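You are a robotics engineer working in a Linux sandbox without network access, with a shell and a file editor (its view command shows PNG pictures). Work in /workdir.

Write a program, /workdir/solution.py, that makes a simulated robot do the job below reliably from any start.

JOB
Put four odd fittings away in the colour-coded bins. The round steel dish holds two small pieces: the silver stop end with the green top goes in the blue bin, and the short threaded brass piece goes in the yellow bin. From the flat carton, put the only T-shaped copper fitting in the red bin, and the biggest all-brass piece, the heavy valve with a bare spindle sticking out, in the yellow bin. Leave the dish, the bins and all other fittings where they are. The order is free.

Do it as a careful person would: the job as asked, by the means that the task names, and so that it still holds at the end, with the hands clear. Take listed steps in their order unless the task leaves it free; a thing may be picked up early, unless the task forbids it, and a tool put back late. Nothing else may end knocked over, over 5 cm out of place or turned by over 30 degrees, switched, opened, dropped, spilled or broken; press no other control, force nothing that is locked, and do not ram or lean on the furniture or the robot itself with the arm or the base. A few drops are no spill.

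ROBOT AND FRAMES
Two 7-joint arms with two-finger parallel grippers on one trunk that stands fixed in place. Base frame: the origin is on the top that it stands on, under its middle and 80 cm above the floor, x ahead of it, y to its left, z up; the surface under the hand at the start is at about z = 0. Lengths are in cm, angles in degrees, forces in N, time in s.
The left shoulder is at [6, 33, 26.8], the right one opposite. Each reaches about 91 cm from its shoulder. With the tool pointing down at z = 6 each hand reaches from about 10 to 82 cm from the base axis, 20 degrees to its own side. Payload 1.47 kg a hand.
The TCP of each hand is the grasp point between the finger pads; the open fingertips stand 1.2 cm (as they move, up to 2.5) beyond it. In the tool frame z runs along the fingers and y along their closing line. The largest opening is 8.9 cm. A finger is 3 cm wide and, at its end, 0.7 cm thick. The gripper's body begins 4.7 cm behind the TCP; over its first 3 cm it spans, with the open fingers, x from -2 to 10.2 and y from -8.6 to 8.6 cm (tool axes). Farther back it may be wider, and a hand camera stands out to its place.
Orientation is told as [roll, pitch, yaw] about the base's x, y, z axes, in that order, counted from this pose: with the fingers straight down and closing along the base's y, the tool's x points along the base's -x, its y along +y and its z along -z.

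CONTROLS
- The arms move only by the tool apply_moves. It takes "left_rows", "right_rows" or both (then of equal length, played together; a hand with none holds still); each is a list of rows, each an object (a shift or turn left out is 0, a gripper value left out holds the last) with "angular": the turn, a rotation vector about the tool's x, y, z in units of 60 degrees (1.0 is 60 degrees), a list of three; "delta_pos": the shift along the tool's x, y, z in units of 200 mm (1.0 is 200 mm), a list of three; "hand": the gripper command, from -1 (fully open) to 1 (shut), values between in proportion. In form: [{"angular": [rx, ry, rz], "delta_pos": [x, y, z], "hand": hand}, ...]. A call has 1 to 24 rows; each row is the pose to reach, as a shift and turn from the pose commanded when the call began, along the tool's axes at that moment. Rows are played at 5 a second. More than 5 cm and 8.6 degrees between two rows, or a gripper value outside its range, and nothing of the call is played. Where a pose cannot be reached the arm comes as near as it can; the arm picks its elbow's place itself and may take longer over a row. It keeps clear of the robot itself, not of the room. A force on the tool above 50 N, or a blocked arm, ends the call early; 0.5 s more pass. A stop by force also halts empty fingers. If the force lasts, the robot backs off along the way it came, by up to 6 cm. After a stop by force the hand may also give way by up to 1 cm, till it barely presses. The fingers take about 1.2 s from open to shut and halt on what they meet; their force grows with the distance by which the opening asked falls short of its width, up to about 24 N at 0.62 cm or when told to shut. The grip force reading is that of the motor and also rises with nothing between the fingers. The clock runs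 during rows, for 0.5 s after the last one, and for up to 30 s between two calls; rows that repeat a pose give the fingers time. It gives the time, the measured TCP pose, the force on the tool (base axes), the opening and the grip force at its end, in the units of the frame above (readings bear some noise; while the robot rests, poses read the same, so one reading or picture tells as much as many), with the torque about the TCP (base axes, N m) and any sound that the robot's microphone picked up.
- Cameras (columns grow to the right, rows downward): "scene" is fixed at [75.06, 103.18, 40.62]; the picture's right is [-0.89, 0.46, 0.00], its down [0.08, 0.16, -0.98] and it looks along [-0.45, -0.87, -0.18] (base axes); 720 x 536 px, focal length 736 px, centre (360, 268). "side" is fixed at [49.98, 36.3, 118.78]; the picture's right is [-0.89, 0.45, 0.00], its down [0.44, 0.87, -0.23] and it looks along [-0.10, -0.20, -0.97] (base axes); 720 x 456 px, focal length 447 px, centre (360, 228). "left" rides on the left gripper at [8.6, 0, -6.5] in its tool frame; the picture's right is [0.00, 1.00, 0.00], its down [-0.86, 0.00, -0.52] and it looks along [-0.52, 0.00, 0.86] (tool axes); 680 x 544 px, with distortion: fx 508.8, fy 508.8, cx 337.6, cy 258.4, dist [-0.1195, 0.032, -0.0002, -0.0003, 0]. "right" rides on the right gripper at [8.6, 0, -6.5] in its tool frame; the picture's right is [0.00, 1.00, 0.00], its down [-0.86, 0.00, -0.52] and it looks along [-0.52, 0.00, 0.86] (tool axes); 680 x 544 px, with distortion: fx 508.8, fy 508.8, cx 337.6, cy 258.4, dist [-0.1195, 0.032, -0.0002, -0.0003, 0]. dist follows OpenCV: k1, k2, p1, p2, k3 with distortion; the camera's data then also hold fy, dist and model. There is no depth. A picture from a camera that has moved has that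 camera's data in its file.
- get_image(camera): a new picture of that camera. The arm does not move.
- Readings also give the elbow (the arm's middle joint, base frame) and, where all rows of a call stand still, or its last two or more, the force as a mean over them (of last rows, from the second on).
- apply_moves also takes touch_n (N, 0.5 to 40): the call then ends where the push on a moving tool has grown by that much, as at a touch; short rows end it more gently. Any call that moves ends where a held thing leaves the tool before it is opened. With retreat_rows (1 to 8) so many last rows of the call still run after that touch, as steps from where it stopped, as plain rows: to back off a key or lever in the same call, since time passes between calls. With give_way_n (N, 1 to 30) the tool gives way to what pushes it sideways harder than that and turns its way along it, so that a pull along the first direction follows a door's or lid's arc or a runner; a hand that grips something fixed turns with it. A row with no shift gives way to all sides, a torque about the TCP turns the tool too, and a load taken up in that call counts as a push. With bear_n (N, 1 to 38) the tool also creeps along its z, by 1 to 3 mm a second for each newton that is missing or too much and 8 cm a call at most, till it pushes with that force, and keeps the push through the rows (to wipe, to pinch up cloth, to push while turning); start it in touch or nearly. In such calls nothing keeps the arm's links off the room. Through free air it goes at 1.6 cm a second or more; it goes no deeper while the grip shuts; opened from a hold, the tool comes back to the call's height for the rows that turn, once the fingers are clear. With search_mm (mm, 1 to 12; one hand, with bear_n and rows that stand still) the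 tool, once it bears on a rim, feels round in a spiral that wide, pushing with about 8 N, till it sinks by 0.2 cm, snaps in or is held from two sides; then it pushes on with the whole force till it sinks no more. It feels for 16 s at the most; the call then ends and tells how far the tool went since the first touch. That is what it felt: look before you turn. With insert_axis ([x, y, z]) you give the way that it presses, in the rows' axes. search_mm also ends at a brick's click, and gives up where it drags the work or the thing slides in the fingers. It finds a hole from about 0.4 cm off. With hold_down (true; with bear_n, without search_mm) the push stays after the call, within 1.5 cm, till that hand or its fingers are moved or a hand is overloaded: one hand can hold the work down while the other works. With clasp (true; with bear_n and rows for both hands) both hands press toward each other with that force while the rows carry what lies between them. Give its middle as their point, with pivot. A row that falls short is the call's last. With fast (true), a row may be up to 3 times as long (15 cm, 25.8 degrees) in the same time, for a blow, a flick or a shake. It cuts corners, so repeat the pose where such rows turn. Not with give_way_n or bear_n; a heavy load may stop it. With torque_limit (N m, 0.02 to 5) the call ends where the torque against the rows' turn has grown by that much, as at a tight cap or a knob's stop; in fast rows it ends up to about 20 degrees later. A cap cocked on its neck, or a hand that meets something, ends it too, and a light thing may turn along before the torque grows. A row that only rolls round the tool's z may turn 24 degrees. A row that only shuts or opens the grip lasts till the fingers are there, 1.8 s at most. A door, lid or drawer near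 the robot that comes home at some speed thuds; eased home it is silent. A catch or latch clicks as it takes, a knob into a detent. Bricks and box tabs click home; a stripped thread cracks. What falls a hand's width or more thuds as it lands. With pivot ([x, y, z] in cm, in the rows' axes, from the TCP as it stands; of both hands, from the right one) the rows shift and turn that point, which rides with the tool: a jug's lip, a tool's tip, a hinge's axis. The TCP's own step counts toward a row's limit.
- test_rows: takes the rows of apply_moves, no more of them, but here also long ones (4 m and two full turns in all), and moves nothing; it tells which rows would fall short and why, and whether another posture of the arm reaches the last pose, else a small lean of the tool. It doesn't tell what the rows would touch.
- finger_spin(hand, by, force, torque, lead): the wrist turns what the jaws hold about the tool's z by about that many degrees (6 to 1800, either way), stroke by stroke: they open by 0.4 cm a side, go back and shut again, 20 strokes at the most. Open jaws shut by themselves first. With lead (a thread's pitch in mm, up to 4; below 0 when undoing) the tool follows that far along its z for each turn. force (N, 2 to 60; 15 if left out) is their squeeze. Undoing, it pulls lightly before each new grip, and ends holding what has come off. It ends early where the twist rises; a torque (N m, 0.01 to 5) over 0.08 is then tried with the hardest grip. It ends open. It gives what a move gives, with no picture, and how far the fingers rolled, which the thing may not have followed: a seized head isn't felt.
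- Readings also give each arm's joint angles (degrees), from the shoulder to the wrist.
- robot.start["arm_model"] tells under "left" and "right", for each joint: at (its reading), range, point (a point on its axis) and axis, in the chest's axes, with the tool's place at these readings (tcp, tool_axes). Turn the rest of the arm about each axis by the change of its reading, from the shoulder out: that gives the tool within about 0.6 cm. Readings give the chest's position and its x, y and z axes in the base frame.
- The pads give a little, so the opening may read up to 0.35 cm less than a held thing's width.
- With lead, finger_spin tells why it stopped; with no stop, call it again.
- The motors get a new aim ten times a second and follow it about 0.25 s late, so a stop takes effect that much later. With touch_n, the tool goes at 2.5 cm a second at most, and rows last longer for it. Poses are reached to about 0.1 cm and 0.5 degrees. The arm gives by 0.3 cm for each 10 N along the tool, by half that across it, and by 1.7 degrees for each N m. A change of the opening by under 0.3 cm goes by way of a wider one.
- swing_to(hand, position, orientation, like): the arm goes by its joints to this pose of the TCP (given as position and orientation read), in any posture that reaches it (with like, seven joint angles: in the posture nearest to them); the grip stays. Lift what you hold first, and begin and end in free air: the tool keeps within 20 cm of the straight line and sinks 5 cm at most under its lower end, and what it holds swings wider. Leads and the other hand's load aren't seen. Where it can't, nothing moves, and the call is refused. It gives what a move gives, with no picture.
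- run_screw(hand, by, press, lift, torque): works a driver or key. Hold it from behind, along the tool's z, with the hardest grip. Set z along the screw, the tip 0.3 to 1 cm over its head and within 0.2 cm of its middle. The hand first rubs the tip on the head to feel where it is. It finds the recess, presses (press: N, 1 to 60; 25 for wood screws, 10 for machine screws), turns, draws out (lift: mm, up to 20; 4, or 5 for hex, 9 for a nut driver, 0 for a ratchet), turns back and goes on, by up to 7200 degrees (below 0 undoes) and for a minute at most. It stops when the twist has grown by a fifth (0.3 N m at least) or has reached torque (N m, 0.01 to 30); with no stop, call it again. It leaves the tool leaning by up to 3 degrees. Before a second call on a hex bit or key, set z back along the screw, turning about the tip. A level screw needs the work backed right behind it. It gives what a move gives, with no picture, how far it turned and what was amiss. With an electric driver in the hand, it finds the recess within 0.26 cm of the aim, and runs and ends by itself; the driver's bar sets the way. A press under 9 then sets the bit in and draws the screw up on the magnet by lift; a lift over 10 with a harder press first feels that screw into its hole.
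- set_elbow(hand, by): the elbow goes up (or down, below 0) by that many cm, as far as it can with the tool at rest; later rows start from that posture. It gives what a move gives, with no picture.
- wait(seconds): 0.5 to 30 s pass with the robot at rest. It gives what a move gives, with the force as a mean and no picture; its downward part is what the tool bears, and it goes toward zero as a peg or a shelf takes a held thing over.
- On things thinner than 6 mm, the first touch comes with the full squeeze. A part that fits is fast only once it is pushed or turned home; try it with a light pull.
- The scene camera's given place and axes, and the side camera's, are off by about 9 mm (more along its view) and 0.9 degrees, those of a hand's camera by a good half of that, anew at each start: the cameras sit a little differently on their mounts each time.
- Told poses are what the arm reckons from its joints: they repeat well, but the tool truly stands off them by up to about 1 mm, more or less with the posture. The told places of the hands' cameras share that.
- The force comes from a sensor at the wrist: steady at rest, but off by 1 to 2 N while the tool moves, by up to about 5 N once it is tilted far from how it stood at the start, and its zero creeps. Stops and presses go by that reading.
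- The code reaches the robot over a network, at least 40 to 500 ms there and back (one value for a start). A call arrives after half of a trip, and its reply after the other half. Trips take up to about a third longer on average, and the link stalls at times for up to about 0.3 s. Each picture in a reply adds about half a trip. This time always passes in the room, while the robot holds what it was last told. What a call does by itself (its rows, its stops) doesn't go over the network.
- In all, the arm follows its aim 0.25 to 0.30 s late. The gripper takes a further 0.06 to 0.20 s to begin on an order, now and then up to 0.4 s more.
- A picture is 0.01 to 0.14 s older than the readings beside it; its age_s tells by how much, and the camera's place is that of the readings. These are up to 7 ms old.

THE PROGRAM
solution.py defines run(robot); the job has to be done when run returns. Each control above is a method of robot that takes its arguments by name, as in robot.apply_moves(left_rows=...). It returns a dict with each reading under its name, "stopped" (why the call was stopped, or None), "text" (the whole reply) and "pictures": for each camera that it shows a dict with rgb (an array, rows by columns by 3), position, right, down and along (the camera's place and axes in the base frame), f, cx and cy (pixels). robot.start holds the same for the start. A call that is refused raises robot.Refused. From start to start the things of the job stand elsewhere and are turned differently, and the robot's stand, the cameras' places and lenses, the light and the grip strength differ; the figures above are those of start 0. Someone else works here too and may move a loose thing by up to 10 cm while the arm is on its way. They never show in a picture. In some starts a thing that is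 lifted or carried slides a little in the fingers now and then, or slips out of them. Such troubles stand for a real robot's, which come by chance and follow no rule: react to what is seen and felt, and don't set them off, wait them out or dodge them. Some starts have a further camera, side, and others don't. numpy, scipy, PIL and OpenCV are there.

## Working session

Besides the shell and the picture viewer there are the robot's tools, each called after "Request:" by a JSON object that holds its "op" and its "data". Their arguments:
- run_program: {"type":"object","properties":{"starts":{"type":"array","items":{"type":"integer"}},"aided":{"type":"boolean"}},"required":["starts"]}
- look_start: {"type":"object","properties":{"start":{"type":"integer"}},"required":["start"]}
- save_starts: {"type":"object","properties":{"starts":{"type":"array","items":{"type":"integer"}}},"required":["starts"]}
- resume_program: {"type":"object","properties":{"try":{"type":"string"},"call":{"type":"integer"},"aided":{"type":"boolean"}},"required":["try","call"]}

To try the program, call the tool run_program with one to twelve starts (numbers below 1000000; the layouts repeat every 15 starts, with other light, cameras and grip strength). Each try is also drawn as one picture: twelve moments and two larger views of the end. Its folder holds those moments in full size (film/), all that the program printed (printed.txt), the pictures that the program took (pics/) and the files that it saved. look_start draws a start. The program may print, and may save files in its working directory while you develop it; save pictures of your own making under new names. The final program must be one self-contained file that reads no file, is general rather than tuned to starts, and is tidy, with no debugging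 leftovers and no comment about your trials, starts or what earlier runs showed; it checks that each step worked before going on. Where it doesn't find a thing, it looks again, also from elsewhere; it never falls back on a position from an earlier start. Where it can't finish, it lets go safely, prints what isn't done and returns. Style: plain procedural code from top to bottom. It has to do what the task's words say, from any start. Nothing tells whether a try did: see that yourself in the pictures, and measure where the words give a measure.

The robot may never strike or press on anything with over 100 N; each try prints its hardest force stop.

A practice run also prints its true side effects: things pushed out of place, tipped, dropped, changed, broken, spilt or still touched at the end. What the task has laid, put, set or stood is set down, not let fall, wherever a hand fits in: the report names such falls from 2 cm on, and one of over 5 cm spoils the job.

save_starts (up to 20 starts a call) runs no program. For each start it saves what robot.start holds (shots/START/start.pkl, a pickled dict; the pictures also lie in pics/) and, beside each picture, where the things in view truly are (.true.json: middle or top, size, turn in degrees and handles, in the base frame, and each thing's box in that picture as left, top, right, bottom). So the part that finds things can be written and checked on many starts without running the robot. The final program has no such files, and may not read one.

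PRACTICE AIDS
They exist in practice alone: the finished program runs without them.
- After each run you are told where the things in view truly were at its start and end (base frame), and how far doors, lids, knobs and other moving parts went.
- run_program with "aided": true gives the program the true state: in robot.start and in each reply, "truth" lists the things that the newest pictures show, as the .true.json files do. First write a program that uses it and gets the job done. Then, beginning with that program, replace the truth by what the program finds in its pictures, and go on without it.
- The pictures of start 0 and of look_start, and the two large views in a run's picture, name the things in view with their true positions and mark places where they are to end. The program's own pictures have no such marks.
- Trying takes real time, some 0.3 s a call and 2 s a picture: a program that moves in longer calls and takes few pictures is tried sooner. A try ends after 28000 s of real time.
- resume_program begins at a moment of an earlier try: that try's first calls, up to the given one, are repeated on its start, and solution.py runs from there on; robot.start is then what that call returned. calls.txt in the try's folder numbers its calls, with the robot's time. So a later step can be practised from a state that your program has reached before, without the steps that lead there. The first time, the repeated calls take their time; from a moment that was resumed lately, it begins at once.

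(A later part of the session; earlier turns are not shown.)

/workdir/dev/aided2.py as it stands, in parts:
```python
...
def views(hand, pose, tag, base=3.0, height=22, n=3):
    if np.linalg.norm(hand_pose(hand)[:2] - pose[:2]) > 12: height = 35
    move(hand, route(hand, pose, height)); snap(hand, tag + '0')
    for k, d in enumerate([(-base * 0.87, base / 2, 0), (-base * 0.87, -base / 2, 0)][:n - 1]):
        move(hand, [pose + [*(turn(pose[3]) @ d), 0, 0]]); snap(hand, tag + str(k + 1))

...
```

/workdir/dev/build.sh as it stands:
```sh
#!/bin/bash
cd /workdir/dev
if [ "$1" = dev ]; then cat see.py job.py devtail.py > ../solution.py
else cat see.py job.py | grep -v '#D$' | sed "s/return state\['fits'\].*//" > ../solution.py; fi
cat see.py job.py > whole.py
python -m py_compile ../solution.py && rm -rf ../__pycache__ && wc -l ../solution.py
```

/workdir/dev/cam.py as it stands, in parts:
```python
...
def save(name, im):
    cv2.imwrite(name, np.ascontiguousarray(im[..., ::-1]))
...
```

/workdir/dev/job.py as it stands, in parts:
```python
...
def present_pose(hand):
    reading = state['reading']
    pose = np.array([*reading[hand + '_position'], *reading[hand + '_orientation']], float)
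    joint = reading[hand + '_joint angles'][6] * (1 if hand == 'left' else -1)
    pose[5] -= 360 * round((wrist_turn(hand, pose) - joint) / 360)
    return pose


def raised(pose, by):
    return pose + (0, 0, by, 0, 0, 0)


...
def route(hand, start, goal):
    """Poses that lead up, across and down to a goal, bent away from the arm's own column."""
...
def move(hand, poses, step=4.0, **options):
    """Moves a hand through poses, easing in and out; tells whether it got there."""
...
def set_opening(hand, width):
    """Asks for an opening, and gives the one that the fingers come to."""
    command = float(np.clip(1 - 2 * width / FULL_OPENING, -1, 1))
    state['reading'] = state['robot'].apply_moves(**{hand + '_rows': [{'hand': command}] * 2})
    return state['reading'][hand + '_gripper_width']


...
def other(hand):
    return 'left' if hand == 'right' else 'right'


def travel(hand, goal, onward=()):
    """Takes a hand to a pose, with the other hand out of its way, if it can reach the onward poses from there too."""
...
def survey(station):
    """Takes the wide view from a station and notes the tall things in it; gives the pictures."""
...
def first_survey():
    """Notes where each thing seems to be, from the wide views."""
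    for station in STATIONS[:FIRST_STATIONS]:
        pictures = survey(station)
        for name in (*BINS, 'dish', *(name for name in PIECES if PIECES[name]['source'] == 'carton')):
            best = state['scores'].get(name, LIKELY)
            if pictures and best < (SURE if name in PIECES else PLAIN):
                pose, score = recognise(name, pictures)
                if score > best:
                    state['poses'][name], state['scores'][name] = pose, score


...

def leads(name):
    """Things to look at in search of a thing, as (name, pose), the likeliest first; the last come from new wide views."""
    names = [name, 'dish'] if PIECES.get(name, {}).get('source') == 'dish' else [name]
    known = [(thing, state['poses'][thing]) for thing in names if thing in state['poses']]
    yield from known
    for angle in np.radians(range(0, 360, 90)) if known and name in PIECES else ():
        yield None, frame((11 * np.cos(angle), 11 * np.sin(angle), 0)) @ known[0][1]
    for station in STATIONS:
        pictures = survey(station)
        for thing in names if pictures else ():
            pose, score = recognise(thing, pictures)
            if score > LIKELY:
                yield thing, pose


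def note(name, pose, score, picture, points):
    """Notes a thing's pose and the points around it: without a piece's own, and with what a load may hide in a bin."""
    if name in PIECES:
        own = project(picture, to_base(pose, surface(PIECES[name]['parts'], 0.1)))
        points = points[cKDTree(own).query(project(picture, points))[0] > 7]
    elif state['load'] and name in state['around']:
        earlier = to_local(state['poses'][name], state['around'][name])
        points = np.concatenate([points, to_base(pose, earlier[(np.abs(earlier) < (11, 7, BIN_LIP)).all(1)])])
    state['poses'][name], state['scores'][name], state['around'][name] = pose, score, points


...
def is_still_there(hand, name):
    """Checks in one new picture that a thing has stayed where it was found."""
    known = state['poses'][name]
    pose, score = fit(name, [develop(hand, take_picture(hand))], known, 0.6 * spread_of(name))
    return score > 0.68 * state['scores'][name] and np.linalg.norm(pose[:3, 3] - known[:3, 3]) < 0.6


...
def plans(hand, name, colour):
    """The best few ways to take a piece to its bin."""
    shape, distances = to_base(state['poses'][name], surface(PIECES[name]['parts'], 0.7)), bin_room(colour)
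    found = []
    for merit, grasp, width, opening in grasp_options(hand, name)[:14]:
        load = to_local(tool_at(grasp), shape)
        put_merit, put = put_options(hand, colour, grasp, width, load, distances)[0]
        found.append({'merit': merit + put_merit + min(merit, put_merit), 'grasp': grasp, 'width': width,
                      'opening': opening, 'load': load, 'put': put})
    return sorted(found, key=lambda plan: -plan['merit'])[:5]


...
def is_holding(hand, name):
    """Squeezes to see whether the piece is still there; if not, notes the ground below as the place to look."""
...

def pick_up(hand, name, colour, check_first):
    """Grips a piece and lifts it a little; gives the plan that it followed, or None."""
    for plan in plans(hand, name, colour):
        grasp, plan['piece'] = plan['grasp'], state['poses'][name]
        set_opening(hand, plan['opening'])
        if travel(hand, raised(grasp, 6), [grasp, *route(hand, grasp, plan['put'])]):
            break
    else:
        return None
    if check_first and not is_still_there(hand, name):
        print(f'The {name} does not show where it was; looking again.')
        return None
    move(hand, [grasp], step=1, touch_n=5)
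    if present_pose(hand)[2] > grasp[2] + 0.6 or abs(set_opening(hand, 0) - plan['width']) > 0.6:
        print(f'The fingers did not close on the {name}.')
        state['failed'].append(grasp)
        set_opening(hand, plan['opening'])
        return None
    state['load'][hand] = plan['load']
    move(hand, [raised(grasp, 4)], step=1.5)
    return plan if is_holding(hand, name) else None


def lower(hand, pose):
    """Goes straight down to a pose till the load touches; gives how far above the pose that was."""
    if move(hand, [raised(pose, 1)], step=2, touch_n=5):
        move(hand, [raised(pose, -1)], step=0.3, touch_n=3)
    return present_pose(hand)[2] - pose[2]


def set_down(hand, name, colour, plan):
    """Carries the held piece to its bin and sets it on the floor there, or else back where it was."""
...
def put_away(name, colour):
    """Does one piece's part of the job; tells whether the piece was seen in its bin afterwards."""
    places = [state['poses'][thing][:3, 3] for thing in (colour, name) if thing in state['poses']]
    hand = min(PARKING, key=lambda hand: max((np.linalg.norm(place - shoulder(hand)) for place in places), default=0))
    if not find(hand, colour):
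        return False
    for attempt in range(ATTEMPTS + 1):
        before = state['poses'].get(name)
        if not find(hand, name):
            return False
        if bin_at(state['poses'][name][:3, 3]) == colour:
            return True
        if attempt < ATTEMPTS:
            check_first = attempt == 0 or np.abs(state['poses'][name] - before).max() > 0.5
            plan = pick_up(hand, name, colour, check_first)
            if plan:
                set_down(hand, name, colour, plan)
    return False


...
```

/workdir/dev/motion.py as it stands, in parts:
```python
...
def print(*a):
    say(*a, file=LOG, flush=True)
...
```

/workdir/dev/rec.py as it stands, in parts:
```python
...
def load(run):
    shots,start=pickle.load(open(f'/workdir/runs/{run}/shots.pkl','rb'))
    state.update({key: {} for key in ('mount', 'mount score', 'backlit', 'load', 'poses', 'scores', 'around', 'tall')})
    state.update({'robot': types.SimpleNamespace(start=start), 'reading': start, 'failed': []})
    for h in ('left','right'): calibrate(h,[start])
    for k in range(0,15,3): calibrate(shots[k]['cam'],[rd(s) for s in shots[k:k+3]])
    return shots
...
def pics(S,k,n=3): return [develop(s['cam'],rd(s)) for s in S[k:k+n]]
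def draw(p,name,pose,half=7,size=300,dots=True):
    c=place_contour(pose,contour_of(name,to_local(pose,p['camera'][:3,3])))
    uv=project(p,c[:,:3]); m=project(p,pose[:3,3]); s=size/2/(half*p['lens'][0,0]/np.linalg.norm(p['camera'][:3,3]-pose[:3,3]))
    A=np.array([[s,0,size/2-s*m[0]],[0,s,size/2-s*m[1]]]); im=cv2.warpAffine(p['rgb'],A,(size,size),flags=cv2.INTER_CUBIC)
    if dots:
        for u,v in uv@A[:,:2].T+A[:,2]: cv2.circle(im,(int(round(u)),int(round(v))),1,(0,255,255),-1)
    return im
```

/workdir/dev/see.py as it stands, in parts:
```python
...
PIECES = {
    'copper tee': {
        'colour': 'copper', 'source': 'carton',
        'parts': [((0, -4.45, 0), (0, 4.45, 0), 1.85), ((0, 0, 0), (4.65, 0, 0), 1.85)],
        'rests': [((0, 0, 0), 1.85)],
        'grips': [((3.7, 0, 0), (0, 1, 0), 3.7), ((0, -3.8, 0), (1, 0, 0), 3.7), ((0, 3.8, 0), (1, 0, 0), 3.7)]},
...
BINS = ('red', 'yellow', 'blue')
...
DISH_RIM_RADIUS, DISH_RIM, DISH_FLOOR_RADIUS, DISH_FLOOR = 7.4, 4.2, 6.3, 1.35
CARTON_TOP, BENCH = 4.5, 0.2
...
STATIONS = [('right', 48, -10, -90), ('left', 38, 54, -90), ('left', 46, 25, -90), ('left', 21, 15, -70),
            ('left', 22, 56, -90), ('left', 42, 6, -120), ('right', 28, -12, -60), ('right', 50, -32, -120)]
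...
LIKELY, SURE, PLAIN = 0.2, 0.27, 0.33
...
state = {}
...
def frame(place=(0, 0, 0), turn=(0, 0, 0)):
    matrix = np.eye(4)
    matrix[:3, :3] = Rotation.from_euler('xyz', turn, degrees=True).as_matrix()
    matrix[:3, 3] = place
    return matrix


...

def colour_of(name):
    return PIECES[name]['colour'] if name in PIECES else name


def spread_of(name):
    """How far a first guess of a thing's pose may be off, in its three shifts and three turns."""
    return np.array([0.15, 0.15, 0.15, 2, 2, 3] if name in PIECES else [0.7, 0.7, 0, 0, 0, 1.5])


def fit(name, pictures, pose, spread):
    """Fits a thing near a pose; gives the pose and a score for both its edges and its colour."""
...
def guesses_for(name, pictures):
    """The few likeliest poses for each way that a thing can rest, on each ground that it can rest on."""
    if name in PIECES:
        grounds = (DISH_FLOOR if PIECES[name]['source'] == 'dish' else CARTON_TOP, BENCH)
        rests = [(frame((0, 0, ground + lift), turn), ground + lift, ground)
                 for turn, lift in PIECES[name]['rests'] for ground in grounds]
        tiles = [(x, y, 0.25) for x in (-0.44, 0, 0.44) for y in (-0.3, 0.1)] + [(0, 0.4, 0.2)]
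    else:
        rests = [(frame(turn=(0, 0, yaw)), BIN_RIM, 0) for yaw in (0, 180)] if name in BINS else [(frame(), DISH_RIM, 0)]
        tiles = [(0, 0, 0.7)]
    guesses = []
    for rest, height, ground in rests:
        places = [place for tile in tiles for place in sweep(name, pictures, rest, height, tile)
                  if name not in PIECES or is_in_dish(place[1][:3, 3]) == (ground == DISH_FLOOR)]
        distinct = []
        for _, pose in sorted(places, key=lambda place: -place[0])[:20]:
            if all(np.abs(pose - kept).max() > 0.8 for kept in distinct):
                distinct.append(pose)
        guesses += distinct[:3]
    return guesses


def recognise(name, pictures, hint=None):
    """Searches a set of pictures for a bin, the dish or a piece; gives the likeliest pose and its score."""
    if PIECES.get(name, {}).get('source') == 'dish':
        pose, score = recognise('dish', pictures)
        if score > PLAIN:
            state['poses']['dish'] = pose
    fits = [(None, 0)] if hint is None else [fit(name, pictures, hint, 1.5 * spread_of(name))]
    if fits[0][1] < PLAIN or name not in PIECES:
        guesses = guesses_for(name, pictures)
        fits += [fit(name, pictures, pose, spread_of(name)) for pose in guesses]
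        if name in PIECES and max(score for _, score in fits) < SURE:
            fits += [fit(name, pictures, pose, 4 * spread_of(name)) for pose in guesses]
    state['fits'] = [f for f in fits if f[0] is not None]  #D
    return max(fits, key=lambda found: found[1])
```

```bash
cd /workdir; cat dev/devtail.py dev/rec.py dev/t_v.py; ls runs; ls runs/011*; cat runs/011*/log.txt | head -150
```

```text
import pickle, time
_log = open('log.txt', 'w')
_shots, _last = [], {}
def _say(*a): print(*a, file=_log, flush=True)
def _r(v, n=1): return np.round(np.asarray(v, float), n).tolist()
def _watch(r):
    for t in r.get('truth', []):
        if 'size' not in t: continue
        key = t['name']
        if key == 'parts bin': key = 'red' if t['centre'][1] < 26 else 'yellow' if t['centre'][1] < 43 else 'blue'
        elif key not in ('copper tee', 'gate valve', 'brass nipple', 'press stop end', 'steel parts dish'): continue
        now = (t['centre'], t['yaw'], t['tilt'])
        if key in _last and (np.linalg.norm(np.subtract(now[0], _last[key][0])) > 0.15 or abs(now[1] - _last[key][1]) > 2): _say('      truth', key, now)
        _last[key] = now
def _wrap(name, show):
    inner = globals()[name]
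    def outer(*a, **k):
        out = inner(*a, **k)
        text = show(out, *a, **k)
        if text: _say(f"{state['reading']['t']:6.1f} cpu{time.process_time():4.0f} {name}", text)
        return out
    globals()[name] = outer
def _arm(hand):
    r = state['reading']
    return f"{hand} {_r(present_pose(hand))} w={r[hand + '_gripper_width']} gf={r[hand + '_gripper_force']} F={r[hand + '_wrist_force']} J={np.round(r[hand + '_joint angles']).astype(int).tolist()} " + (r['stopped'] or '')[:70] + ''.join(f' {k}: {v}' for k, v in r.items() if 'sound' in k or 'hear' in k)
def _pose(p): return 'None' if p is None else f"{_r(p[:3, 3], 2)} {_r(Rotation.from_matrix(p[:3, :3]).as_euler('xyz', degrees=True), 0)}"
def _keep(out, hand):
    _watch(out); p = dict(out['pictures'][hand]); p['png'] = cv2.imencode('.jpg', p.pop('rgb'), [1, 97])[1]
    _shots.append(dict(cam=hand, pic=p, truth=dict(_last), reading={k: v for k, v in out.items() if k not in ('pictures', 'truth', 'text')}))
    return f'#{len(_shots) - 1}'
_wrap('take_picture', _keep)
_wrap('move', lambda out, hand, poses, *a, **k: f"{out} {k or ''} " + _arm(hand))
_wrap('swing', lambda out, hand, goal: f"{out} " + _arm(hand))
_wrap('set_opening', lambda out, hand, w: f"{w:.1f} -> {out} {state['reading']['stopped'] or ''}")
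_wrap('reachable', lambda out, hand, poses: '' if out else f"NO {hand} {_r(poses[-1])}")
_wrap('calibrate', lambda out, hand, _: f"{hand} {state['mount score'][hand]:.2f} {_r(state['mount'][hand][:3, 3], 2)}")
_wrap('recognise', lambda out, name, *_: f"{name} {out[1]:.2f} {_pose(out[0])} rival {max([f[1] for f in state['fits'] if out[0] is not None and np.linalg.norm(f[0][:3, 3] - out[0][:3, 3]) > 1.5] + [0]):.2f}")
_wrap('find', lambda out, hand, name: f"{name} {out} " + (f"{state['scores'][name]:.2f} {_pose(state['poses'][name])} n={len(state['around'][name])}" if out else ''))
_wrap('is_still_there', lambda out, hand, name: f"{name} {out} {state['fit'][1]:.2f}/{state['scores'][name]:.2f} {_pose(state['fit'][0])}")
_wrap('fit', lambda out, *a: state.__setitem__('fit', out))
_wrap('plans', lambda out, hand, name, colour: (_shots.append(dict(plan=name, state=pickle.dumps({k: v for k, v in state.items() if k in ('poses', 'around', 'tall', 'failed', 'load')}))), name + ''.join(f"\n        {p['merit']:.2f} grasp {_r(p['grasp'])} open {p['opening']:.1f} put {_r(p['put'])}" for p in out[:3]))[1])
_wrap('lower', lambda out, *a: f'{out:.2f}')
_run = run
def run(robot):
    _watch(robot.start); _say('start', _last)
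    try:
        _run(robot)
    finally:
        _say('end', _last); pickle.dump((_shots, robot.start), open('shots.pkl', 'wb'))
import pickle, types, numpy as np, cv2, sys, time
from cam import save, tile
import whole
from whole import *
def load(run):
    shots,start=pickle.load(open(f'/workdir/runs/{run}/shots.pkl','rb'))
    state.update({key: {} for key in ('mount', 'mount score', 'backlit', 'load', 'poses', 'scores', 'around', 'tall')})
    state.update({'robot': types.SimpleNamespace(start=start), 'reading': start, 'failed': []})
    for h in ('left','right'): calibrate(h,[start])
    for k in range(0,15,3): calibrate(shots[k]['cam'],[rd(s) for s in shots[k:k+3]])
    return shots
def rd(s):
    if 'png' in s['pic']: s['pic']['rgb']=cv2.imdecode(s['pic'].pop('png'),1)
    return dict(s['reading'],pictures={s['cam']:s['pic']})
def pics(S,k,n=3): return [develop(s['cam'],rd(s)) for s in S[k:k+n]]
def draw(p,name,pose,half=7,size=300,dots=True):
    c=place_contour(pose,contour_of(name,to_local(pose,p['camera'][:3,3])))
    uv=project(p,c[:,:3]); m=project(p,pose[:3,3]); s=size/2/(half*p['lens'][0,0]/np.linalg.norm(p['camera'][:3,3]-pose[:3,3]))
    A=np.array([[s,0,size/2-s*m[0]],[0,s,size/2-s*m[1]]]); im=cv2.warpAffine(p['rgb'],A,(size,size),flags=cv2.INTER_CUBIC)
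    if dots:
        for u,v in uv@A[:,:2].T+A[:,2]: cv2.circle(im,(int(round(u)),int(round(v))),1,(0,255,255),-1)
    return im
from rec import *
cv2.setNumThreads(1)
def show(name,P,hint=None):
    t=time.time(); pose,sc=recognise(name,P,hint)
    riv=sorted([(round(float(f[1]),2),np.round(f[0][:3,3],1).tolist()) for f in state['fits'] if pose is not None and np.linalg.norm(f[0][:3,3]-pose[:3,3])>0.5])[::-1][:2]
    print(name,'%.2f'%sc,None if pose is None else np.round(pose[:3,3],2),riv,'%.0fs'%(time.time()-t))
S=load('011_start30')
for k,name in ((15,'threaded piece'),(20,'threaded piece'),(15,'stop end'),(77,'stop end'),(82,'stop end'),(90,'stop end'),(77,'threaded piece'),(82,'threaded piece'),(28,'threaded piece'),(105,'threaded piece'),(9,'threaded piece'),(9,'stop end'),(0,'threaded piece'),(0,'stop end'),(55,'threaded piece'),(55,'stop end'),(0,'brass valve'),(0,'copper tee'),(123,'brass valve'),(55,'copper tee'),(55,'brass valve')):
    print(k,end=' '); show(name,pics(S,k))
002_start0
003_start0
004_start0
005_start0
006_start4
007_start1
007_start8
008_start15
008_start17
008_start18
008_start19
008_start20
008_start21
008_start22
008_start24
008_start25
008_start26
008_start27
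008_start29
009_start18
009_start20
010_start30
010_start34
011_start30
calls.txt
film
film.png
log.txt
pics
printed.txt
shots.pkl
solution.py
start {'press stop end': ([9.5, 16.8, 3.1], -90.0, 0), 'blue': ([39.3, 54.6, 6.3], -84.0, 0), 'brass nipple': ([9.5, 11.5, 2.5], -90.0, 90), 'yellow': ([35.0, 34.5, 6.3], -90.0, 0), 'copper tee': ([59.6, -14.6, 6.3], 84.0, 90), 'red': ([35.0, 18.0, 6.3], -90.0, 0), 'gate valve': ([51.1, -3.0, 6.5], 96.0, 96)}
   0.0 cpu   1 calibrate left 0.86 [7.87, 0.28, -6.27]
   0.0 cpu   1 calibrate right 0.83 [8.93, -0.07, -7.45]
   3.1 cpu   1 swing True left [32.0, 47.9, 38.0, 0.1, 20.2, -89.9] w=8.89 gf=0.1 F=[0.2, 1.1, 1.3] J=[-30, -41, 10, 130, -12, 83, 68] 
   5.0 cpu   1 move True  right [37.2, -4.9, 38.0, 0.0, -0.1, 0.0] w=8.89 gf=0.1 F=[0.1, 0.1, 0.2] J=[33, -11, 8, 103, 1, 87, -139] 
   7.2 cpu   1 swing True right [42.8, -12.8, 38.0, 0.0, 20.1, -90.2] w=8.89 gf=0.0 F=[-0.2, 0.2, 0.0] J=[31, -18, -10, 114, 16, 77, -72] 
   8.7 cpu   1 move True  right [48.0, -10.1, 40.0, 0.0, 20.0, -90.0] w=8.89 gf=0.0 F=[0.0, 0.0, -0.2] J=[31, -6, -11, 99, 18, 80, -72] 
   8.7 cpu   1 take_picture #0
  10.3 cpu   1 move True  right [50.4, -5.5, 40.1, 0.1, 20.1, -89.9] w=8.89 gf=0.1 F=[0.1, 0.0, -0.1] J=[32, 2, -9, 90, 19, 80, -69] 
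  10.3 cpu   1 take_picture #1
  11.8 cpu   1 move True  right [45.5, -5.7, 39.9, -0.1, 19.7, -90.0] w=8.89 gf=0.0 F=[-0.1, 0.1, 0.0] J=[34, -7, -7, 101, 17, 78, -66] 
  11.8 cpu   1 take_picture #2
  11.8 cpu   1 calibrate right 0.92 [8.91, -0.1, -7.45]
  11.8 cpu   8 recognise red 0.02 [38.07, 1.97, -0.0] [0.0, 0.0, -176.0] rival 0.00
  11.8 cpu  12 recognise yellow 0.03 [57.97, 0.49, -0.0] [-0.0, 0.0, -176.0] rival 0.03
  11.8 cpu  15 recognise blue 0.00 [37.73, -5.31, -0.0] [0.0, -0.0, 94.0] rival 0.00
  11.8 cpu  16 recognise dish 0.10 [55.01, -25.58, 0.0] [-0.0, -0.0, -0.0] rival 0.05
  11.8 cpu  27 recognise copper tee 0.43 [59.67, -15.92, 6.17] [-1.0, 1.0, 84.0] rival 0.28
  11.8 cpu  44 recognise brass valve 0.33 [51.23, -4.42, 7.03] [-6.0, 16.0, 95.0] rival 0.15
  44.1 cpu  44 swing True right [36.0, -32.9, 38.0, 0.0, 19.7, -89.9] w=8.89 gf=0.0 F=[0.1, 0.1, -0.2] J=[15, -35, -21, 123, 8, 91, -92] 
  45.8 cpu  44 move True  left [38.1, 54.0, 39.9, -0.2, 19.6, -90.3] w=8.89 gf=0.1 F=[-0.1, 1.2, 1.3] J=[-33, -25, 8, 117, -14, 80, 66] 
  45.8 cpu  44 take_picture #3
  47.4 cpu  44 move True  left [40.4, 58.4, 40.1, 0.1, 20.1, -90.2] w=8.89 gf=0.1 F=[-0.1, 0.9, 1.2] J=[-35, -18, 6, 111, -16, 77, 64] 
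  47.4 cpu  44 take_picture #4
  49.0 cpu  44 move True  left [35.5, 58.3, 40.0, 0.1, 20.1, -89.8] w=8.89 gf=0.0 F=[0.0, 1.0, 1.2] J=[-35, -26, 4, 118, -16, 77, 60] 
  49.0 cpu  44 take_picture #5
  49.0 cpu  44 calibrate left 0.96 [7.84, 0.25, -6.27]
  49.0 cpu  49 recognise red 0.00 [41.26, 54.94, 0.0] [0.0, 0.0, -173.0] rival 0.00
  49.0 cpu  52 recognise yellow 0.39 [35.06, 34.71, 0.0] [-0.0, -0.0, -0.0] rival 0.27
  49.0 cpu  55 recognise blue 0.43 [39.34, 54.66, 0.0] [-0.0, -0.0, 7.0] rival 0.26
  49.0 cpu  56 recognise dish 0.06 [34.74, 54.98, 0.0] [0.0, -0.0, 0.0] rival 0.05
  62.5 cpu  56 swing True left [46.0, 25.2, 38.0, 0.2, 20.0, -89.7] w=8.89 gf=0.0 F=[0.1, 1.0, 1.1] J=[4, -9, 17, 102, -16, 93, 110] 
  63.8 cpu  56 move True  left [46.0, 24.9, 40.0, -0.2, 20.2, -90.4] w=8.89 gf=0.1 F=[0.0, 1.1, 1.2] J=[4, -8, 17, 98, -17, 97, 110] 
  63.8 cpu  56 take_picture #6
  66.2 cpu  56 move True  left [48.6, 29.3, 40.0, -0.1, 19.6, -89.8] w=8.89 gf=0.1 F=[0.1, 0.9, 1.1] J=[1, -6, 14, 96, -18, 94, 104] 
  66.2 cpu  56 take_picture #7
  67.7 cpu  56 move True  left [43.5, 29.4, 40.0, 0.1, 20.1, -89.8] w=8.89 gf=0.1 F=[0.1, 0.7, 1.2] J=[2, -16, 14, 106, -16, 94, 104] 
  67.7 cpu  56 take_picture #8
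  67.7 cpu  56 calibrate left 0.96 [7.84, 0.25, -6.27]
  67.7 cpu  60 recognise red 0.49 [35.05, 18.03, -0.0] [-0.0, -0.0, 0.0] rival 0.28
  67.7 cpu  61 recognise dish 0.07 [39.44, 13.57, 0.0] [0.0, 0.0, -0.0] rival 0.05
  74.7 cpu  61 swing True left [23.8, 11.4, 38.0, 0.0, 19.9, -70.2] w=8.89 gf=0.0 F=[0.1, 1.0, 1.2] J=[11, -26, 33, 111, 4, 109, 149] 
  76.2 cpu  61 move True  left [21.1, 15.0, 40.0, 0.1, 20.3, -69.7] w=8.89 gf=0.1 F=[-0.1, 0.9, 1.3] J=[12, -34, 29, 113, 4, 114, 146] 
  76.2 cpu  61 take_picture #9
  77.8 cpu  61 move True  left [21.9, 19.9, 40.0, -0.3, 19.9, -70.2] w=8.89 gf=0.0 F=[-0.1, 0.8, 1.3] J=[12, -39, 22, 118, 1, 114, 138] 
  77.8 cpu  61 take_picture #10
  79.3 cpu  61 move True  left [17.1, 18.3, 40.0, 0.0, 19.9, -70.2] w=8.89 gf=0.1 F=[0.0, 0.9, 1.0] J=[15, -44, 25, 119, 5, 118, 142] 
  79.3 cpu  61 take_picture #11
  79.3 cpu  61 calibrate left 0.96 [7.84, 0.25, -6.27]
  79.3 cpu  64 recognise dish 0.63 [9.53, 14.09, 0.0] [-0.0, 0.0, 21.0] rival 0.00
  83.6 cpu  64 swing True left [34.5, 36.2, 38.0, -0.3, 20.0, -90.1] w=8.89 gf=0.1 F=[0.0, 0.9, 1.4] J=[-15, -38, 17, 126, -10, 90, 88] 
  85.5 cpu  64 move True  left [34.5, 36.1, 25.8, 0.2, 19.9, -89.9] w=8.89 gf=0.1 F=[0.0, 0.8, 1.3] J=[-14, -40, 19, 147, -8, 72, 93] 
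  86.5 cpu  64 set_opening 8.9 -> 8.89 
  86.5 cpu  64 take_picture #12
  87.9 cpu  64 move True  left [36.0, 38.8, 25.7, 0.2, 19.8, -89.8] w=8.89 gf=0.0 F=[0.1, 0.8, 1.3] J=[-16, -36, 16, 145, -11, 69, 91] 
  87.9 cpu  64 take_picture #13
  89.2 cpu  64 move True  left [32.9, 38.8, 25.8, -0.2, 20.1, -90.5] w=8.89 gf=0.0 F=[0.2, 0.9, 1.5] J=[-15, -44, 15, 150, -10, 72, 89] 
  89.2 cpu  64 take_picture #14
  89.2 cpu  64 calibrate left 0.96 [7.84, 0.25, -6.27]
  89.2 cpu  69 recognise yellow 0.39 [35.02, 34.6, -0.0] [-0.0, -0.0, 0.0] rival 0.25
  89.2 cpu  69 find yellow True 0.39 [35.02, 34.6, -0.0] [-0.0, -0.0, 0.0] n=6680
  95.5 cpu  69 move True  left [33.3, 38.9, 38.0, 0.1, 20.1, -90.5] w=8.89 gf=0.1 F=[0.1, 1.0, 1.1] J=[-17, -41, 14, 128, -11, 89, 84] 
  97.8 cpu  69 swing True left [10.1, 5.3, 38.0, -0.1, 20.0, -120.1] w=8.89 gf=0.0 F=[0.3, 0.6, 1.0] J=[52, -27, 28, 113, -1, 106, 136] 
 100.3 cpu  69 move True  left [8.9, 14.0, 17.4, -0.1, 19.9, -120.1] w=8.89 gf=0.0 F=[0.3, 0.3, 1.0] J=[61, -45, 29, 158, 7, 79, 137] 
 101.3 cpu  69 set_opening 8.9 -> 8.89 
 101.3 cpu  69 take_picture #15
 102.7 cpu  69 move True  left [11.4, 15.5, 17.5, -0.2, 19.9, -120.1] w=8.89 gf=0.0 F=[0.1, 0.5, 1.1] J=[59, -48, 25, 161, 4, 79, 133] 
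 102.7 cpu  69 take_picture #16
 104.1 cpu  69 move True  left [8.9, 16.9, 17.4, 0.5, 20.0, -119.9] w=8.89 gf=0.0 F=[0.2, 0.5, 1.2] J=[63, -54, 27, 163, 8, 83, 136] 
 104.1 cpu  69 take_picture #17
 104.1 cpu  69 calibrate left 0.96 [7.84, 0.25, -6.27]
 104.1 cpu  77 recognise threaded piece 0.28 [9.42, 11.95, 1.87] [92.0, -0.0, 88.0] rival 0.19
 104.1 cpu  77 find threaded piece True 0.28 [9.42, 11.95, 1.87] [92.0, -0.0, 88.0] n=4825
 104.1 cpu  79 plans threaded piece
        1.54 grasp [9.4, 11.4, 3.8, 0.0, 20.0, -91.7] open 4.8 put [32.0, 38.1, 3.5, 0.0, 20.0, -89.9]
        1.28 grasp [8.9, 12.0, 3.8, 0.0, 20.0, -181.7] open 3.7 put [32.0, 38.1, 3.6, 0.0, 20.0, -89.9]
        1.21 grasp [9.4, 11.6, 3.7, 0.0, 13.0, -91.7] open 4.8 put [32.0, 37.8, 3.4, 0.0, 18.0, -89.9]
 115.6 cpu  79 set_opening 4.8 -> 4.72 
 118.1 cpu  79 move True  left [9.4, 11.4, 9.8, 0.0, 20.4, -91.6] w=4.72 gf=0.0 F=[0.3, 0.8, 1.2] J=[47, -25, 38, 158, 13, 63, 160] 
 118.1 cpu  79 take_picture #19
 118.1 cpu  79 is_still_there threaded piece False 0.37/0.28 [9.46, 11.38, 2.14] [91.0, -0.0, 91.0]
 120.7 cpu  79 move True  left [8.8, 11.8, 17.8, 0.1, 19.9, -120.0] w=4.72 gf=0.1 F=[0.3, 0.5, 1.2] J=[59, -40, 31, 155, 7, 77, 138] 
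 122.4 cpu  79 set_opening 8.9 -> 8.86 
 122.4 cpu  79 take_picture #20
 123.7 cpu  79 move True  left [11.4, 13.4, 17.9, 0.0, 19.8, -119.9] w=8.86 gf=0.0 F=[0.3, 0.5, 1.2] J=[57, -43, 27, 157, 4, 77, 134] 
 123.7 cpu  79 take_picture #21
 125.1 cpu  79 move True  left [8.7, 14.8, 17.8, 0.2, 19.9, -120.0] w=8.86 gf=0.1 F=[0.3, 0.7, 1.1] J=[61, -48, 29, 159, 8, 81, 136] 
 125.1 cpu  79 take_picture #22
 125.1 cpu  79 calibrate left 0.96 [7.84, 0.25, -6.27]
 125.1 cpu  85 recognise threaded piece 0.28 [9.49, 11.86, 2.36] [91.0, -0.0, 89.0] rival 0.19
 125.1 cpu  85 find threaded piece True 0.29 [9.48, 11.86, 2.35] [92.0, -0.0, 90.0] n=5196
 125.1 cpu  88 plans threaded piece
        1.84 grasp [8.9, 11.9, 4.3, 0.0, 20.0, -180.5] open 3.7 put [32.0, 38.1, 3.6, 0.0, 20.0, -89.9]
        1.65 grasp [9.5, 11.3, 4.3, 0.0, 20.0, -90.5] open 4.8 put [32.0, 38.1, 3.5, 0.0, 20.0, -89.9]
        1.64 grasp [10.0, 11.9, 4.3, 0.0, 20.0, -360.5] open 3.7 put [32.0, 30.8, 3.6, 0.0, 20.0, -269.9]
 135.2 cpu  88 set_opening 3.7 -> 3.64 
 137.7 cpu  88 move True  left [10.2, 5.3, 38.0, 0.1, 20.1, -119.9] w=3.64 gf=0.1 F=[0.3, 0.7, 1.3] J=[51, -28, 29, 114, -1, 106, 136] 
 139.5 cpu  88 swing True left [9.9, 5.3, 38.0, -0.2, 19.9, -180.5] w=3.64 gf=0.1 F=[0.5, -0.2, 0.6] J=[69, -41, 19, 127, -7, 90, 83] 
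 142.2 cpu  88 move True  left [9.0, 11.8, 10.3, 0.2, 20.2, -180.6] w=3.64 gf=0.1 F=[0.4, -0.2, 0.5] J=[76, -48, 31, 176, 3, 50, 95] 
 145.4 cpu  88 move True {'step': 1, 'touch_n': 5} left [8.8, 11.9, 4.3, 0.0, 20.1, -180.6] w=3.64 gf=0.0 F=[0.4, -0.4, 0.5] J=[76, -29, 28, 179, -12, 31, 111] 
 147.1 cpu  88 set_opening 0.0 -> 2.52 
 148.7 cpu  88 move True {'step': 1.5} left [9.0, 11.8, 8.2, -0.1, 19.6, -180.2] w=2.52 gf=27.9 F=[0.5, -0.2, 0.0] J=[82, -41, 22, 178, -7, 44, 104] 
 149.8 cpu  88 set_opening 0.0 -> 2.52 
 154.7 cpu  88 move True {'step': 3} left [32.0, 38.1, 18.7, 0.4, 20.1, -89.9] w=2.45 gf=27.6 F=[0.3, 1.0, 0.8] J=[22, -42, -15, 159, -32, 69, 114] 
 155.7 cpu  88 set_opening 0.0 -> 2.45 
      truth brass nipple ([32.0, 38.7, 17.0], 0.0, 90)
 155.7 cpu  88 take_picture #24
 155.7 cpu  88 is_still_there yellow True 0.33/0.39 [35.09, 34.35, -0.0] [-0.0, -0.0, -0.0]
 162.2 cpu  88 move True {'step': 2, 'touch_n': 5} left [31.9, 38.0, 4.6, 0.1, 19.7, -90.0] w=2.45 gf=27.7 F=[0.2, 1.0, 1.1] J=[17, -16, -20, 168, -47, 35, 128] 
 164.3 cpu  88 move False {'step': 0.3, 'touch_n': 3} left [32.0, 38.1, 3.3, -0.4, 20.0, -90.1] w=2.45 gf=28.2 F=[0.2, 0.8, 1.8] J=[16, -12, -20, 167, -49, 32, 130] stopped in row 8 (left hand): the force on the tool changed by as much
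 164.3 cpu  88 lower -0.23
 165.8 cpu  88 set_opening 3.5 -> 3.38 
 168.4 cpu  88 move True {'step': 2} left [32.0, 38.0, 17.5, -0.3, 20.0, -90.3] w=3.38 gf=0.0 F=[0.3, 1.1, 1.2] J=[21, -40, -15, 160, -32, 67, 114] 
 169.8 cpu  88 move True  left [31.5, 38.1, 17.5, -0.1, 20.5, -90.2] w=3.38 gf=0.1 F=[0.4, 0.9, 1.1] J=[20, -41, -15, 161, -33, 67, 114] 
 171.6 cpu  88 set_opening 8.9 -> 8.86 
      truth brass nipple ([31.7, 38.7, 1.5], 0.0, 90)
 171.6 cpu  88 take_picture #25
 173.0 cpu  88 move True  left [33.0, 40.8, 17.5, 0.1, 19.7, -89.6] w=8.86 gf=0.0 F=[0.2, 0.9, 1.0] J=[18, -39, -19, 159, -35, 64, 111] 
 173.0 cpu  88 take_picture #26
 174.3 cpu  88 move True  left [30.0, 40.8, 17.5, 0.2, 19.8, -90.2] w=8.86 gf=0.1 F=[0.2, 0.8, 1.2] J=[17, -47, -18, 164, -36, 68, 110] 
 174.3 cpu  88 take_picture #27
 174.3 cpu  88 calibrate left 0.96 [7.84, 0.25, -6.27]
 174.3 cpu  94 recognise threaded piece 0.17 [31.78, 40.32, 1.36] [99.0, 0.0, 177.0] rival 0.15
 182.4 cpu  94 move True  left [32.7, 41.5, 38.1, -0.1, 20.0, -90.3] w=8.86 gf=0.0 F=[0.3, 0.9, 1.0] J=[20, -41, -12, 128, -28, 96, 98] 
 184.8 cpu  94 swing True left [10.3, 5.3, 38.0, 0.3, 20.0, -119.9] w=8.86 gf=0.0 F=[0.5, 0.7, 1.3] J=[52, -27, 28, 114, -2, 105, 136] 
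 188.2 cpu  94 move True  left [8.6, 14.0, 17.6, -0.3, 20.0, -120.1] w=8.86 gf=0.1 F=[0.5, 0.7, 1.2] J=[60, -45, 30, 158, 8, 79, 137] 
 189.2 cpu  94 set_opening 8.9 -> 8.86 
 189.2 cpu  94 take_picture #28
 190.6 cpu  94 move True  left [11.5, 15.5, 17.4, -0.3, 19.9, -120.1] w=8.86 gf=0.0 F=[0.3, 0.8, 1.3] J=[59, -48, 25, 161, 4, 79, 133] 
 190.6 cpu  94 take_picture #29
 191.9 cpu  94 move True  left [8.9, 16.9, 17.4, 0.3, 20.0, -119.9] w=8.86 gf=0.1 F=[0.6, 0.7, 1.2] J=[64, -54, 27, 163, 8, 83, 136] 
 191.9 cpu  94 take_picture #30
 191.9 cpu  94 calibrate left 0.96 [7.84, 0.25, -6.27]
 191.9 cpu 102 recognise threaded piece 0.19 [12.97, 7.69, 1.68] [90.0, 0.0, -62.0] rival 0.16
 202.3 cpu 102 move True  left [11.0, 5.4, 38.0, 0.3, 20.0, -119.9] w=8.86 gf=0.0 F=[0.4, 0.8, 1.1] J=[51, -28, 28, 114, -2, 105, 135] 
 204.6 cpu 102 swing True left [42.3, 38.5, 38.0, 0.1, 19.9, -119.8] w=8.86 gf=0.0 F=[0.4, 0.7, 1.6] J=[-13, -31, 11, 124, -11, 75, 59] 
 206.9 cpu 102 move True  left [42.4, 38.5, 17.5, -0.2, 19.9, -120.2] w=8.86 gf=0.1 F=[0.5, 0.7, 1.2] J=[-15, -24, 14, 153, -17, 41, 70] 
 208.0 cpu 102 set_opening 8.9 -> 8.86 
 208.0 cpu 102 take_picture #31
 209.3 cpu 102 move True  left [45.0, 40.0, 17.5, -0.2, 20.2, -120.2] w=8.86 gf=0.0 F=[0.4, 0.8, 1.5] J=[-18, -18, 14, 148, -20, 40, 70] 
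 209.3 cpu 102 take_picture #32
 210.7 cpu 102 move True  left [42.3, 41.4, 17.5, 0.3, 19.8, -119.6] w=8.86 gf=0.0 F=[0.4, 0.8, 1.2] J=[-17, -23, 11, 153, -18, 39, 66] 
 210.7 cpu 103 take_picture #33
 210.7 cpu 103 calibrate left 0.96 [7.84, 0.25, -6.27]
 210.7 cpu 112 recognise threaded piece 0.17 [31.96, 38.65, 0.96] [91.0, -0.0, -179.0] rival 0.11
 221.6 cpu 112 move True  left [31.4, 49.5, 17.5, 0.0, 20.3, -120.3] w=8.86 gf=0.1 F=[0.5, 0.8, 1.2] J=[-23, -45, -5, 168, -22, 41, 47] 
 222.7 cpu 112 set_opening 8.9 -> 8.86 
 222.7 cpu 112 take_picture #34
 224.0 cpu 112 move True  left [34.0, 51.0, 17.5, -0.1, 19.8, -119.8] w=8.86 gf=0.0 F=[0.5, 0.6, 1.4] J=[-24, -36, -5, 163, -22, 38, 48] 
 224.0 cpu 112 take_picture #35
```

```bash
cd /workdir/dev; python - <<'E'
import re
s=open('see.py').read()
s=s.replace("""            fits += [fit(name, pictures, pose, 4 * spread_of(name)) for pose in guesses]
    state['fits']""","""            fits += [fit(name, pictures, pose, 4 * spread_of(name)) for pose in guesses]
    pose, score = max(fits, key=lambda found: found[1])
    if name in PIECES and score > 0.7 * LIKELY:
        fits += [fit(name, pictures, pose @ frame(side * way), spread_of(name)) for way in np.eye(3) for side in (-0.4, 0.4)]
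    state['fits']""")
open('see.py','w').write(s)
E
./build.sh dev; cat > t_v2.py <<'E'
from rec import *
S=load('011_start30')
ims=[]
for k,name in ((15,'threaded piece'),(20,'threaded piece'),(15,'stop end'),(77,'stop end'),(105,'threaded piece'),(55,'stop end'),(55,'threaded piece'),(0,'stop end')):
    P=pics(S,k); t=time.time(); pose,sc=recognise(name,P)
    print(k,name,'%.2f'%sc,np.round(pose[:3,3],2),np.round(Rotation.from_matrix(pose[:3,:3]).as_euler('xyz',degrees=True)),'%.0fs'%(time.time()-t))
    ims+= [draw(P[0],name,pose,half=3.5,size=240,dots=False),draw(P[0],name,pose,half=3.5,size=240)]
save('v.png',np.vstack([np.hstack(ims[i:i+4]) for i in range(0,16,4)]))
E
cat cam.py | grep -A4 "def save"; python t_v2.py
```

```text
1041 ../solution.py
def save(name, im):
    cv2.imwrite(name, np.ascontiguousarray(im[..., ::-1]))
def tile(ims, n):
    h = max(i.shape[0] for i in ims); w = max(i.shape[1] for i in ims)
    out = np.zeros((h * ((len(ims) + n - 1) // n), w * n, 3), np.uint8)
15 threaded piece 0.44 [ 9.46 11.43  2.26] [92. -0. 90.] 8s
20 threaded piece 0.41 [ 9.47 11.45  2.32] [91. -0. 90.] 7s
15 stop end 0.47 [ 9.51 16.79  3.22] [ -1.  -0. -30.] 8s
77 stop end 0.48 [ 9.52 16.78  3.33] [ -1.   0. -30.] 8s
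105 threaded piece 0.36 [31.71 38.72  1.39] [ 89.   0. 180.] 7s
55 stop end 0.41 [ 72.11 -17.21   1.39] [168.  -1. -59.] 7s
55 threaded piece 0.36 [ 72.6  -16.84   4.24] [ -6.   8. -60.] 8s
0 stop end 0.39 [ 57.3  -14.26   2.09] [169.  -5.   0.] 15s
```

View /workdir/dev/v.png

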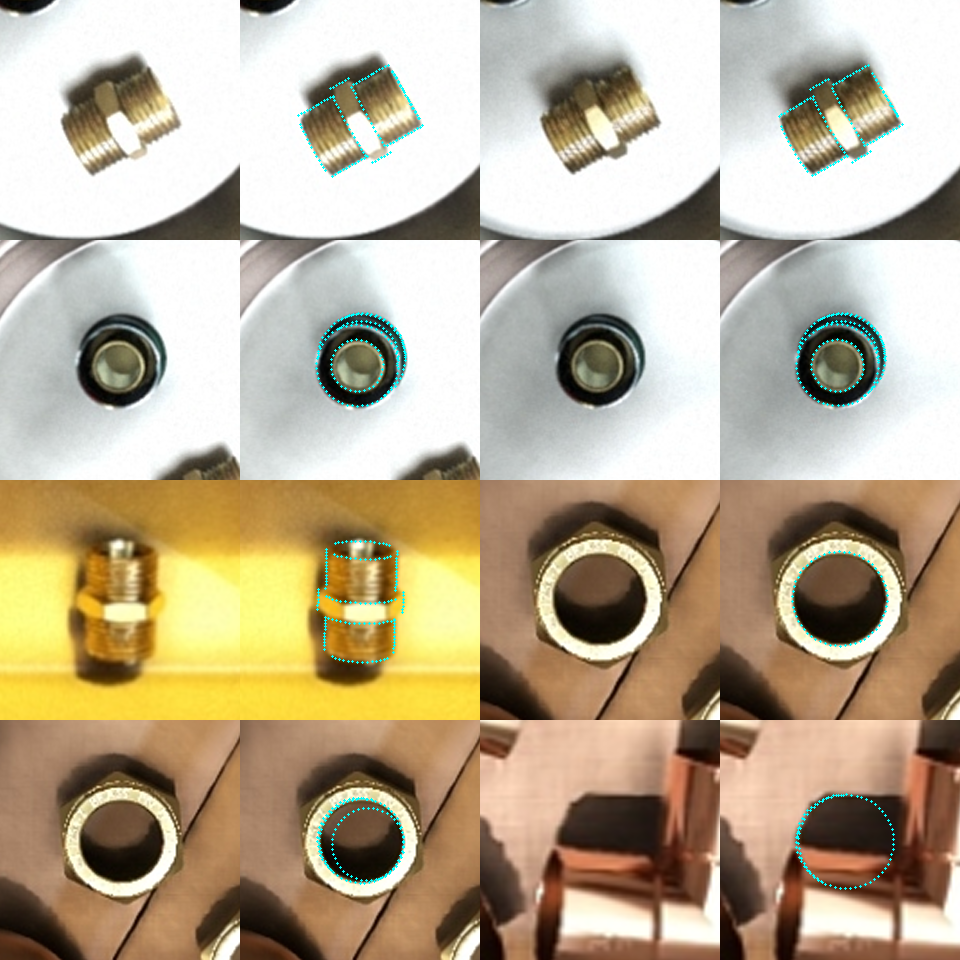

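```bash
cd /workdir/dev; python - <<'E'
s=open('job.py').read()
old=s[s.index("def leads(name):"):s.index("def note(")]
new='''def leads(name):
    """Things to look at in search of a thing, as (name, pose), the likeliest first; the last come from new wide views."""
    landmark = 'dish' if is_small(name) else name
    known = [(thing, state['poses'][thing]) for thing in dict.fromkeys((name, landmark)) if thing in state['poses']]
    yield from known
    for angle in np.radians(range(0, 360, 90)) if known and name in PIECES else ():
        yield None, frame((11 * np.cos(angle), 11 * np.sin(angle), 0)) @ known[0][1]
    for station in STATIONS:
        pictures = survey(station)
        pose, score = recognise(landmark, pictures) if pictures else (None, 0)
        if score > LIKELY:
            yield landmark, pose


'''
s=s.replace(old,new)
s=s.replace("""        for name in (*BINS, 'dish', *(name for name in PIECES if PIECES[name]['source'] == 'carton')):""","""        for name in (*BINS, 'dish', *(name for name in PIECES if not is_small(name))):""")
old=s[s.index("def pick_up("):s.index("def lower(")]
new='''def approach(hand, name, colour):
    """Takes a hand over a piece, by the best plan that it can reach throughout; gives that plan, or None."""
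    for plan in plans(hand, name, colour):
        grasp = plan['grasp']
        set_opening(hand, plan['opening'])
        if travel(hand, raised(grasp, 6), [grasp, *route(hand, grasp, plan['put'])]):
            return plan
        state['failed'].append(grasp)
    return None


def pick_up(hand, name, plan, check_first):
    """Goes down, grips the piece and lifts it a little; tells whether it is held."""
    grasp = plan['grasp']
    if check_first and not is_still_there(hand, name):
        print(f'The {name} does not show where it was; looking again.')
        return False
    move(hand, [grasp], step=1, touch_n=5)
    if present_pose(hand)[2] > grasp[2] + 0.6 or abs(set_opening(hand, 0) - plan['width']) > 0.6:
        print(f'The fingers did not close on the {name}.')
        state['failed'].append(grasp)
        set_opening(hand, plan['opening'])
        return False
    state['load'][hand] = plan['load']
    move(hand, [raised(grasp, 4)], step=1.5)
    return is_holding(hand, name)


'''
s=s.replace(old,new)
s=s.replace("""        found.append({'merit': merit + put_merit + min(merit, put_merit), 'grasp': grasp, 'width': width,
                      'opening': opening, 'load': load, 'put': put})""","""        found.append({'merit': merit + put_merit + min(merit, put_merit), 'hand': hand, 'piece': state['poses'][name],
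                      'grasp': grasp, 'width': width, 'opening': opening, 'load': load, 'put': put})""")
s=s.replace("""            plan = pick_up(hand, name, colour, check_first)
            if plan:
                set_down(hand, name, colour, plan)
""","""            plan = approach(hand, name, colour) or approach(other(hand), name, colour)
            if plan and pick_up(plan['hand'], name, plan, check_first):
                set_down(plan['hand'], name, colour, plan)
""")
open('job.py','w').write(s)
s=open('see.py').read()
s=s.replace('''def colour_of(name):''','''def is_small(name):
    return name in PIECES and PIECES[name]['source'] == 'dish'


def colour_of(name):''')
s=s.replace("""        grounds = (DISH_FLOOR if PIECES[name]['source'] == 'dish' else CARTON_TOP, BENCH)""","""        grounds = (DISH_FLOOR if is_small(name) else CARTON_TOP, BENCH)""")
s=s.replace("""    if PIECES.get(name, {}).get('source') == 'dish':""","""    if is_small(name):""")
open('see.py','w').write(s)
E
cat > build.sh <<'E'
#!/bin/bash
cd /workdir/dev
if [ "$1" = dev ]; then cat see.py job.py devtail.py > ../solution.py
else cat see.py job.py | grep -v '#D$' > ../solution.py; fi
cat see.py job.py > whole.py
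python -m py_compile ../solution.py && rm -rf ../__pycache__ && wc -l ../solution.py
E
./build.sh dev
```

```text
1049 ../solution.py
```

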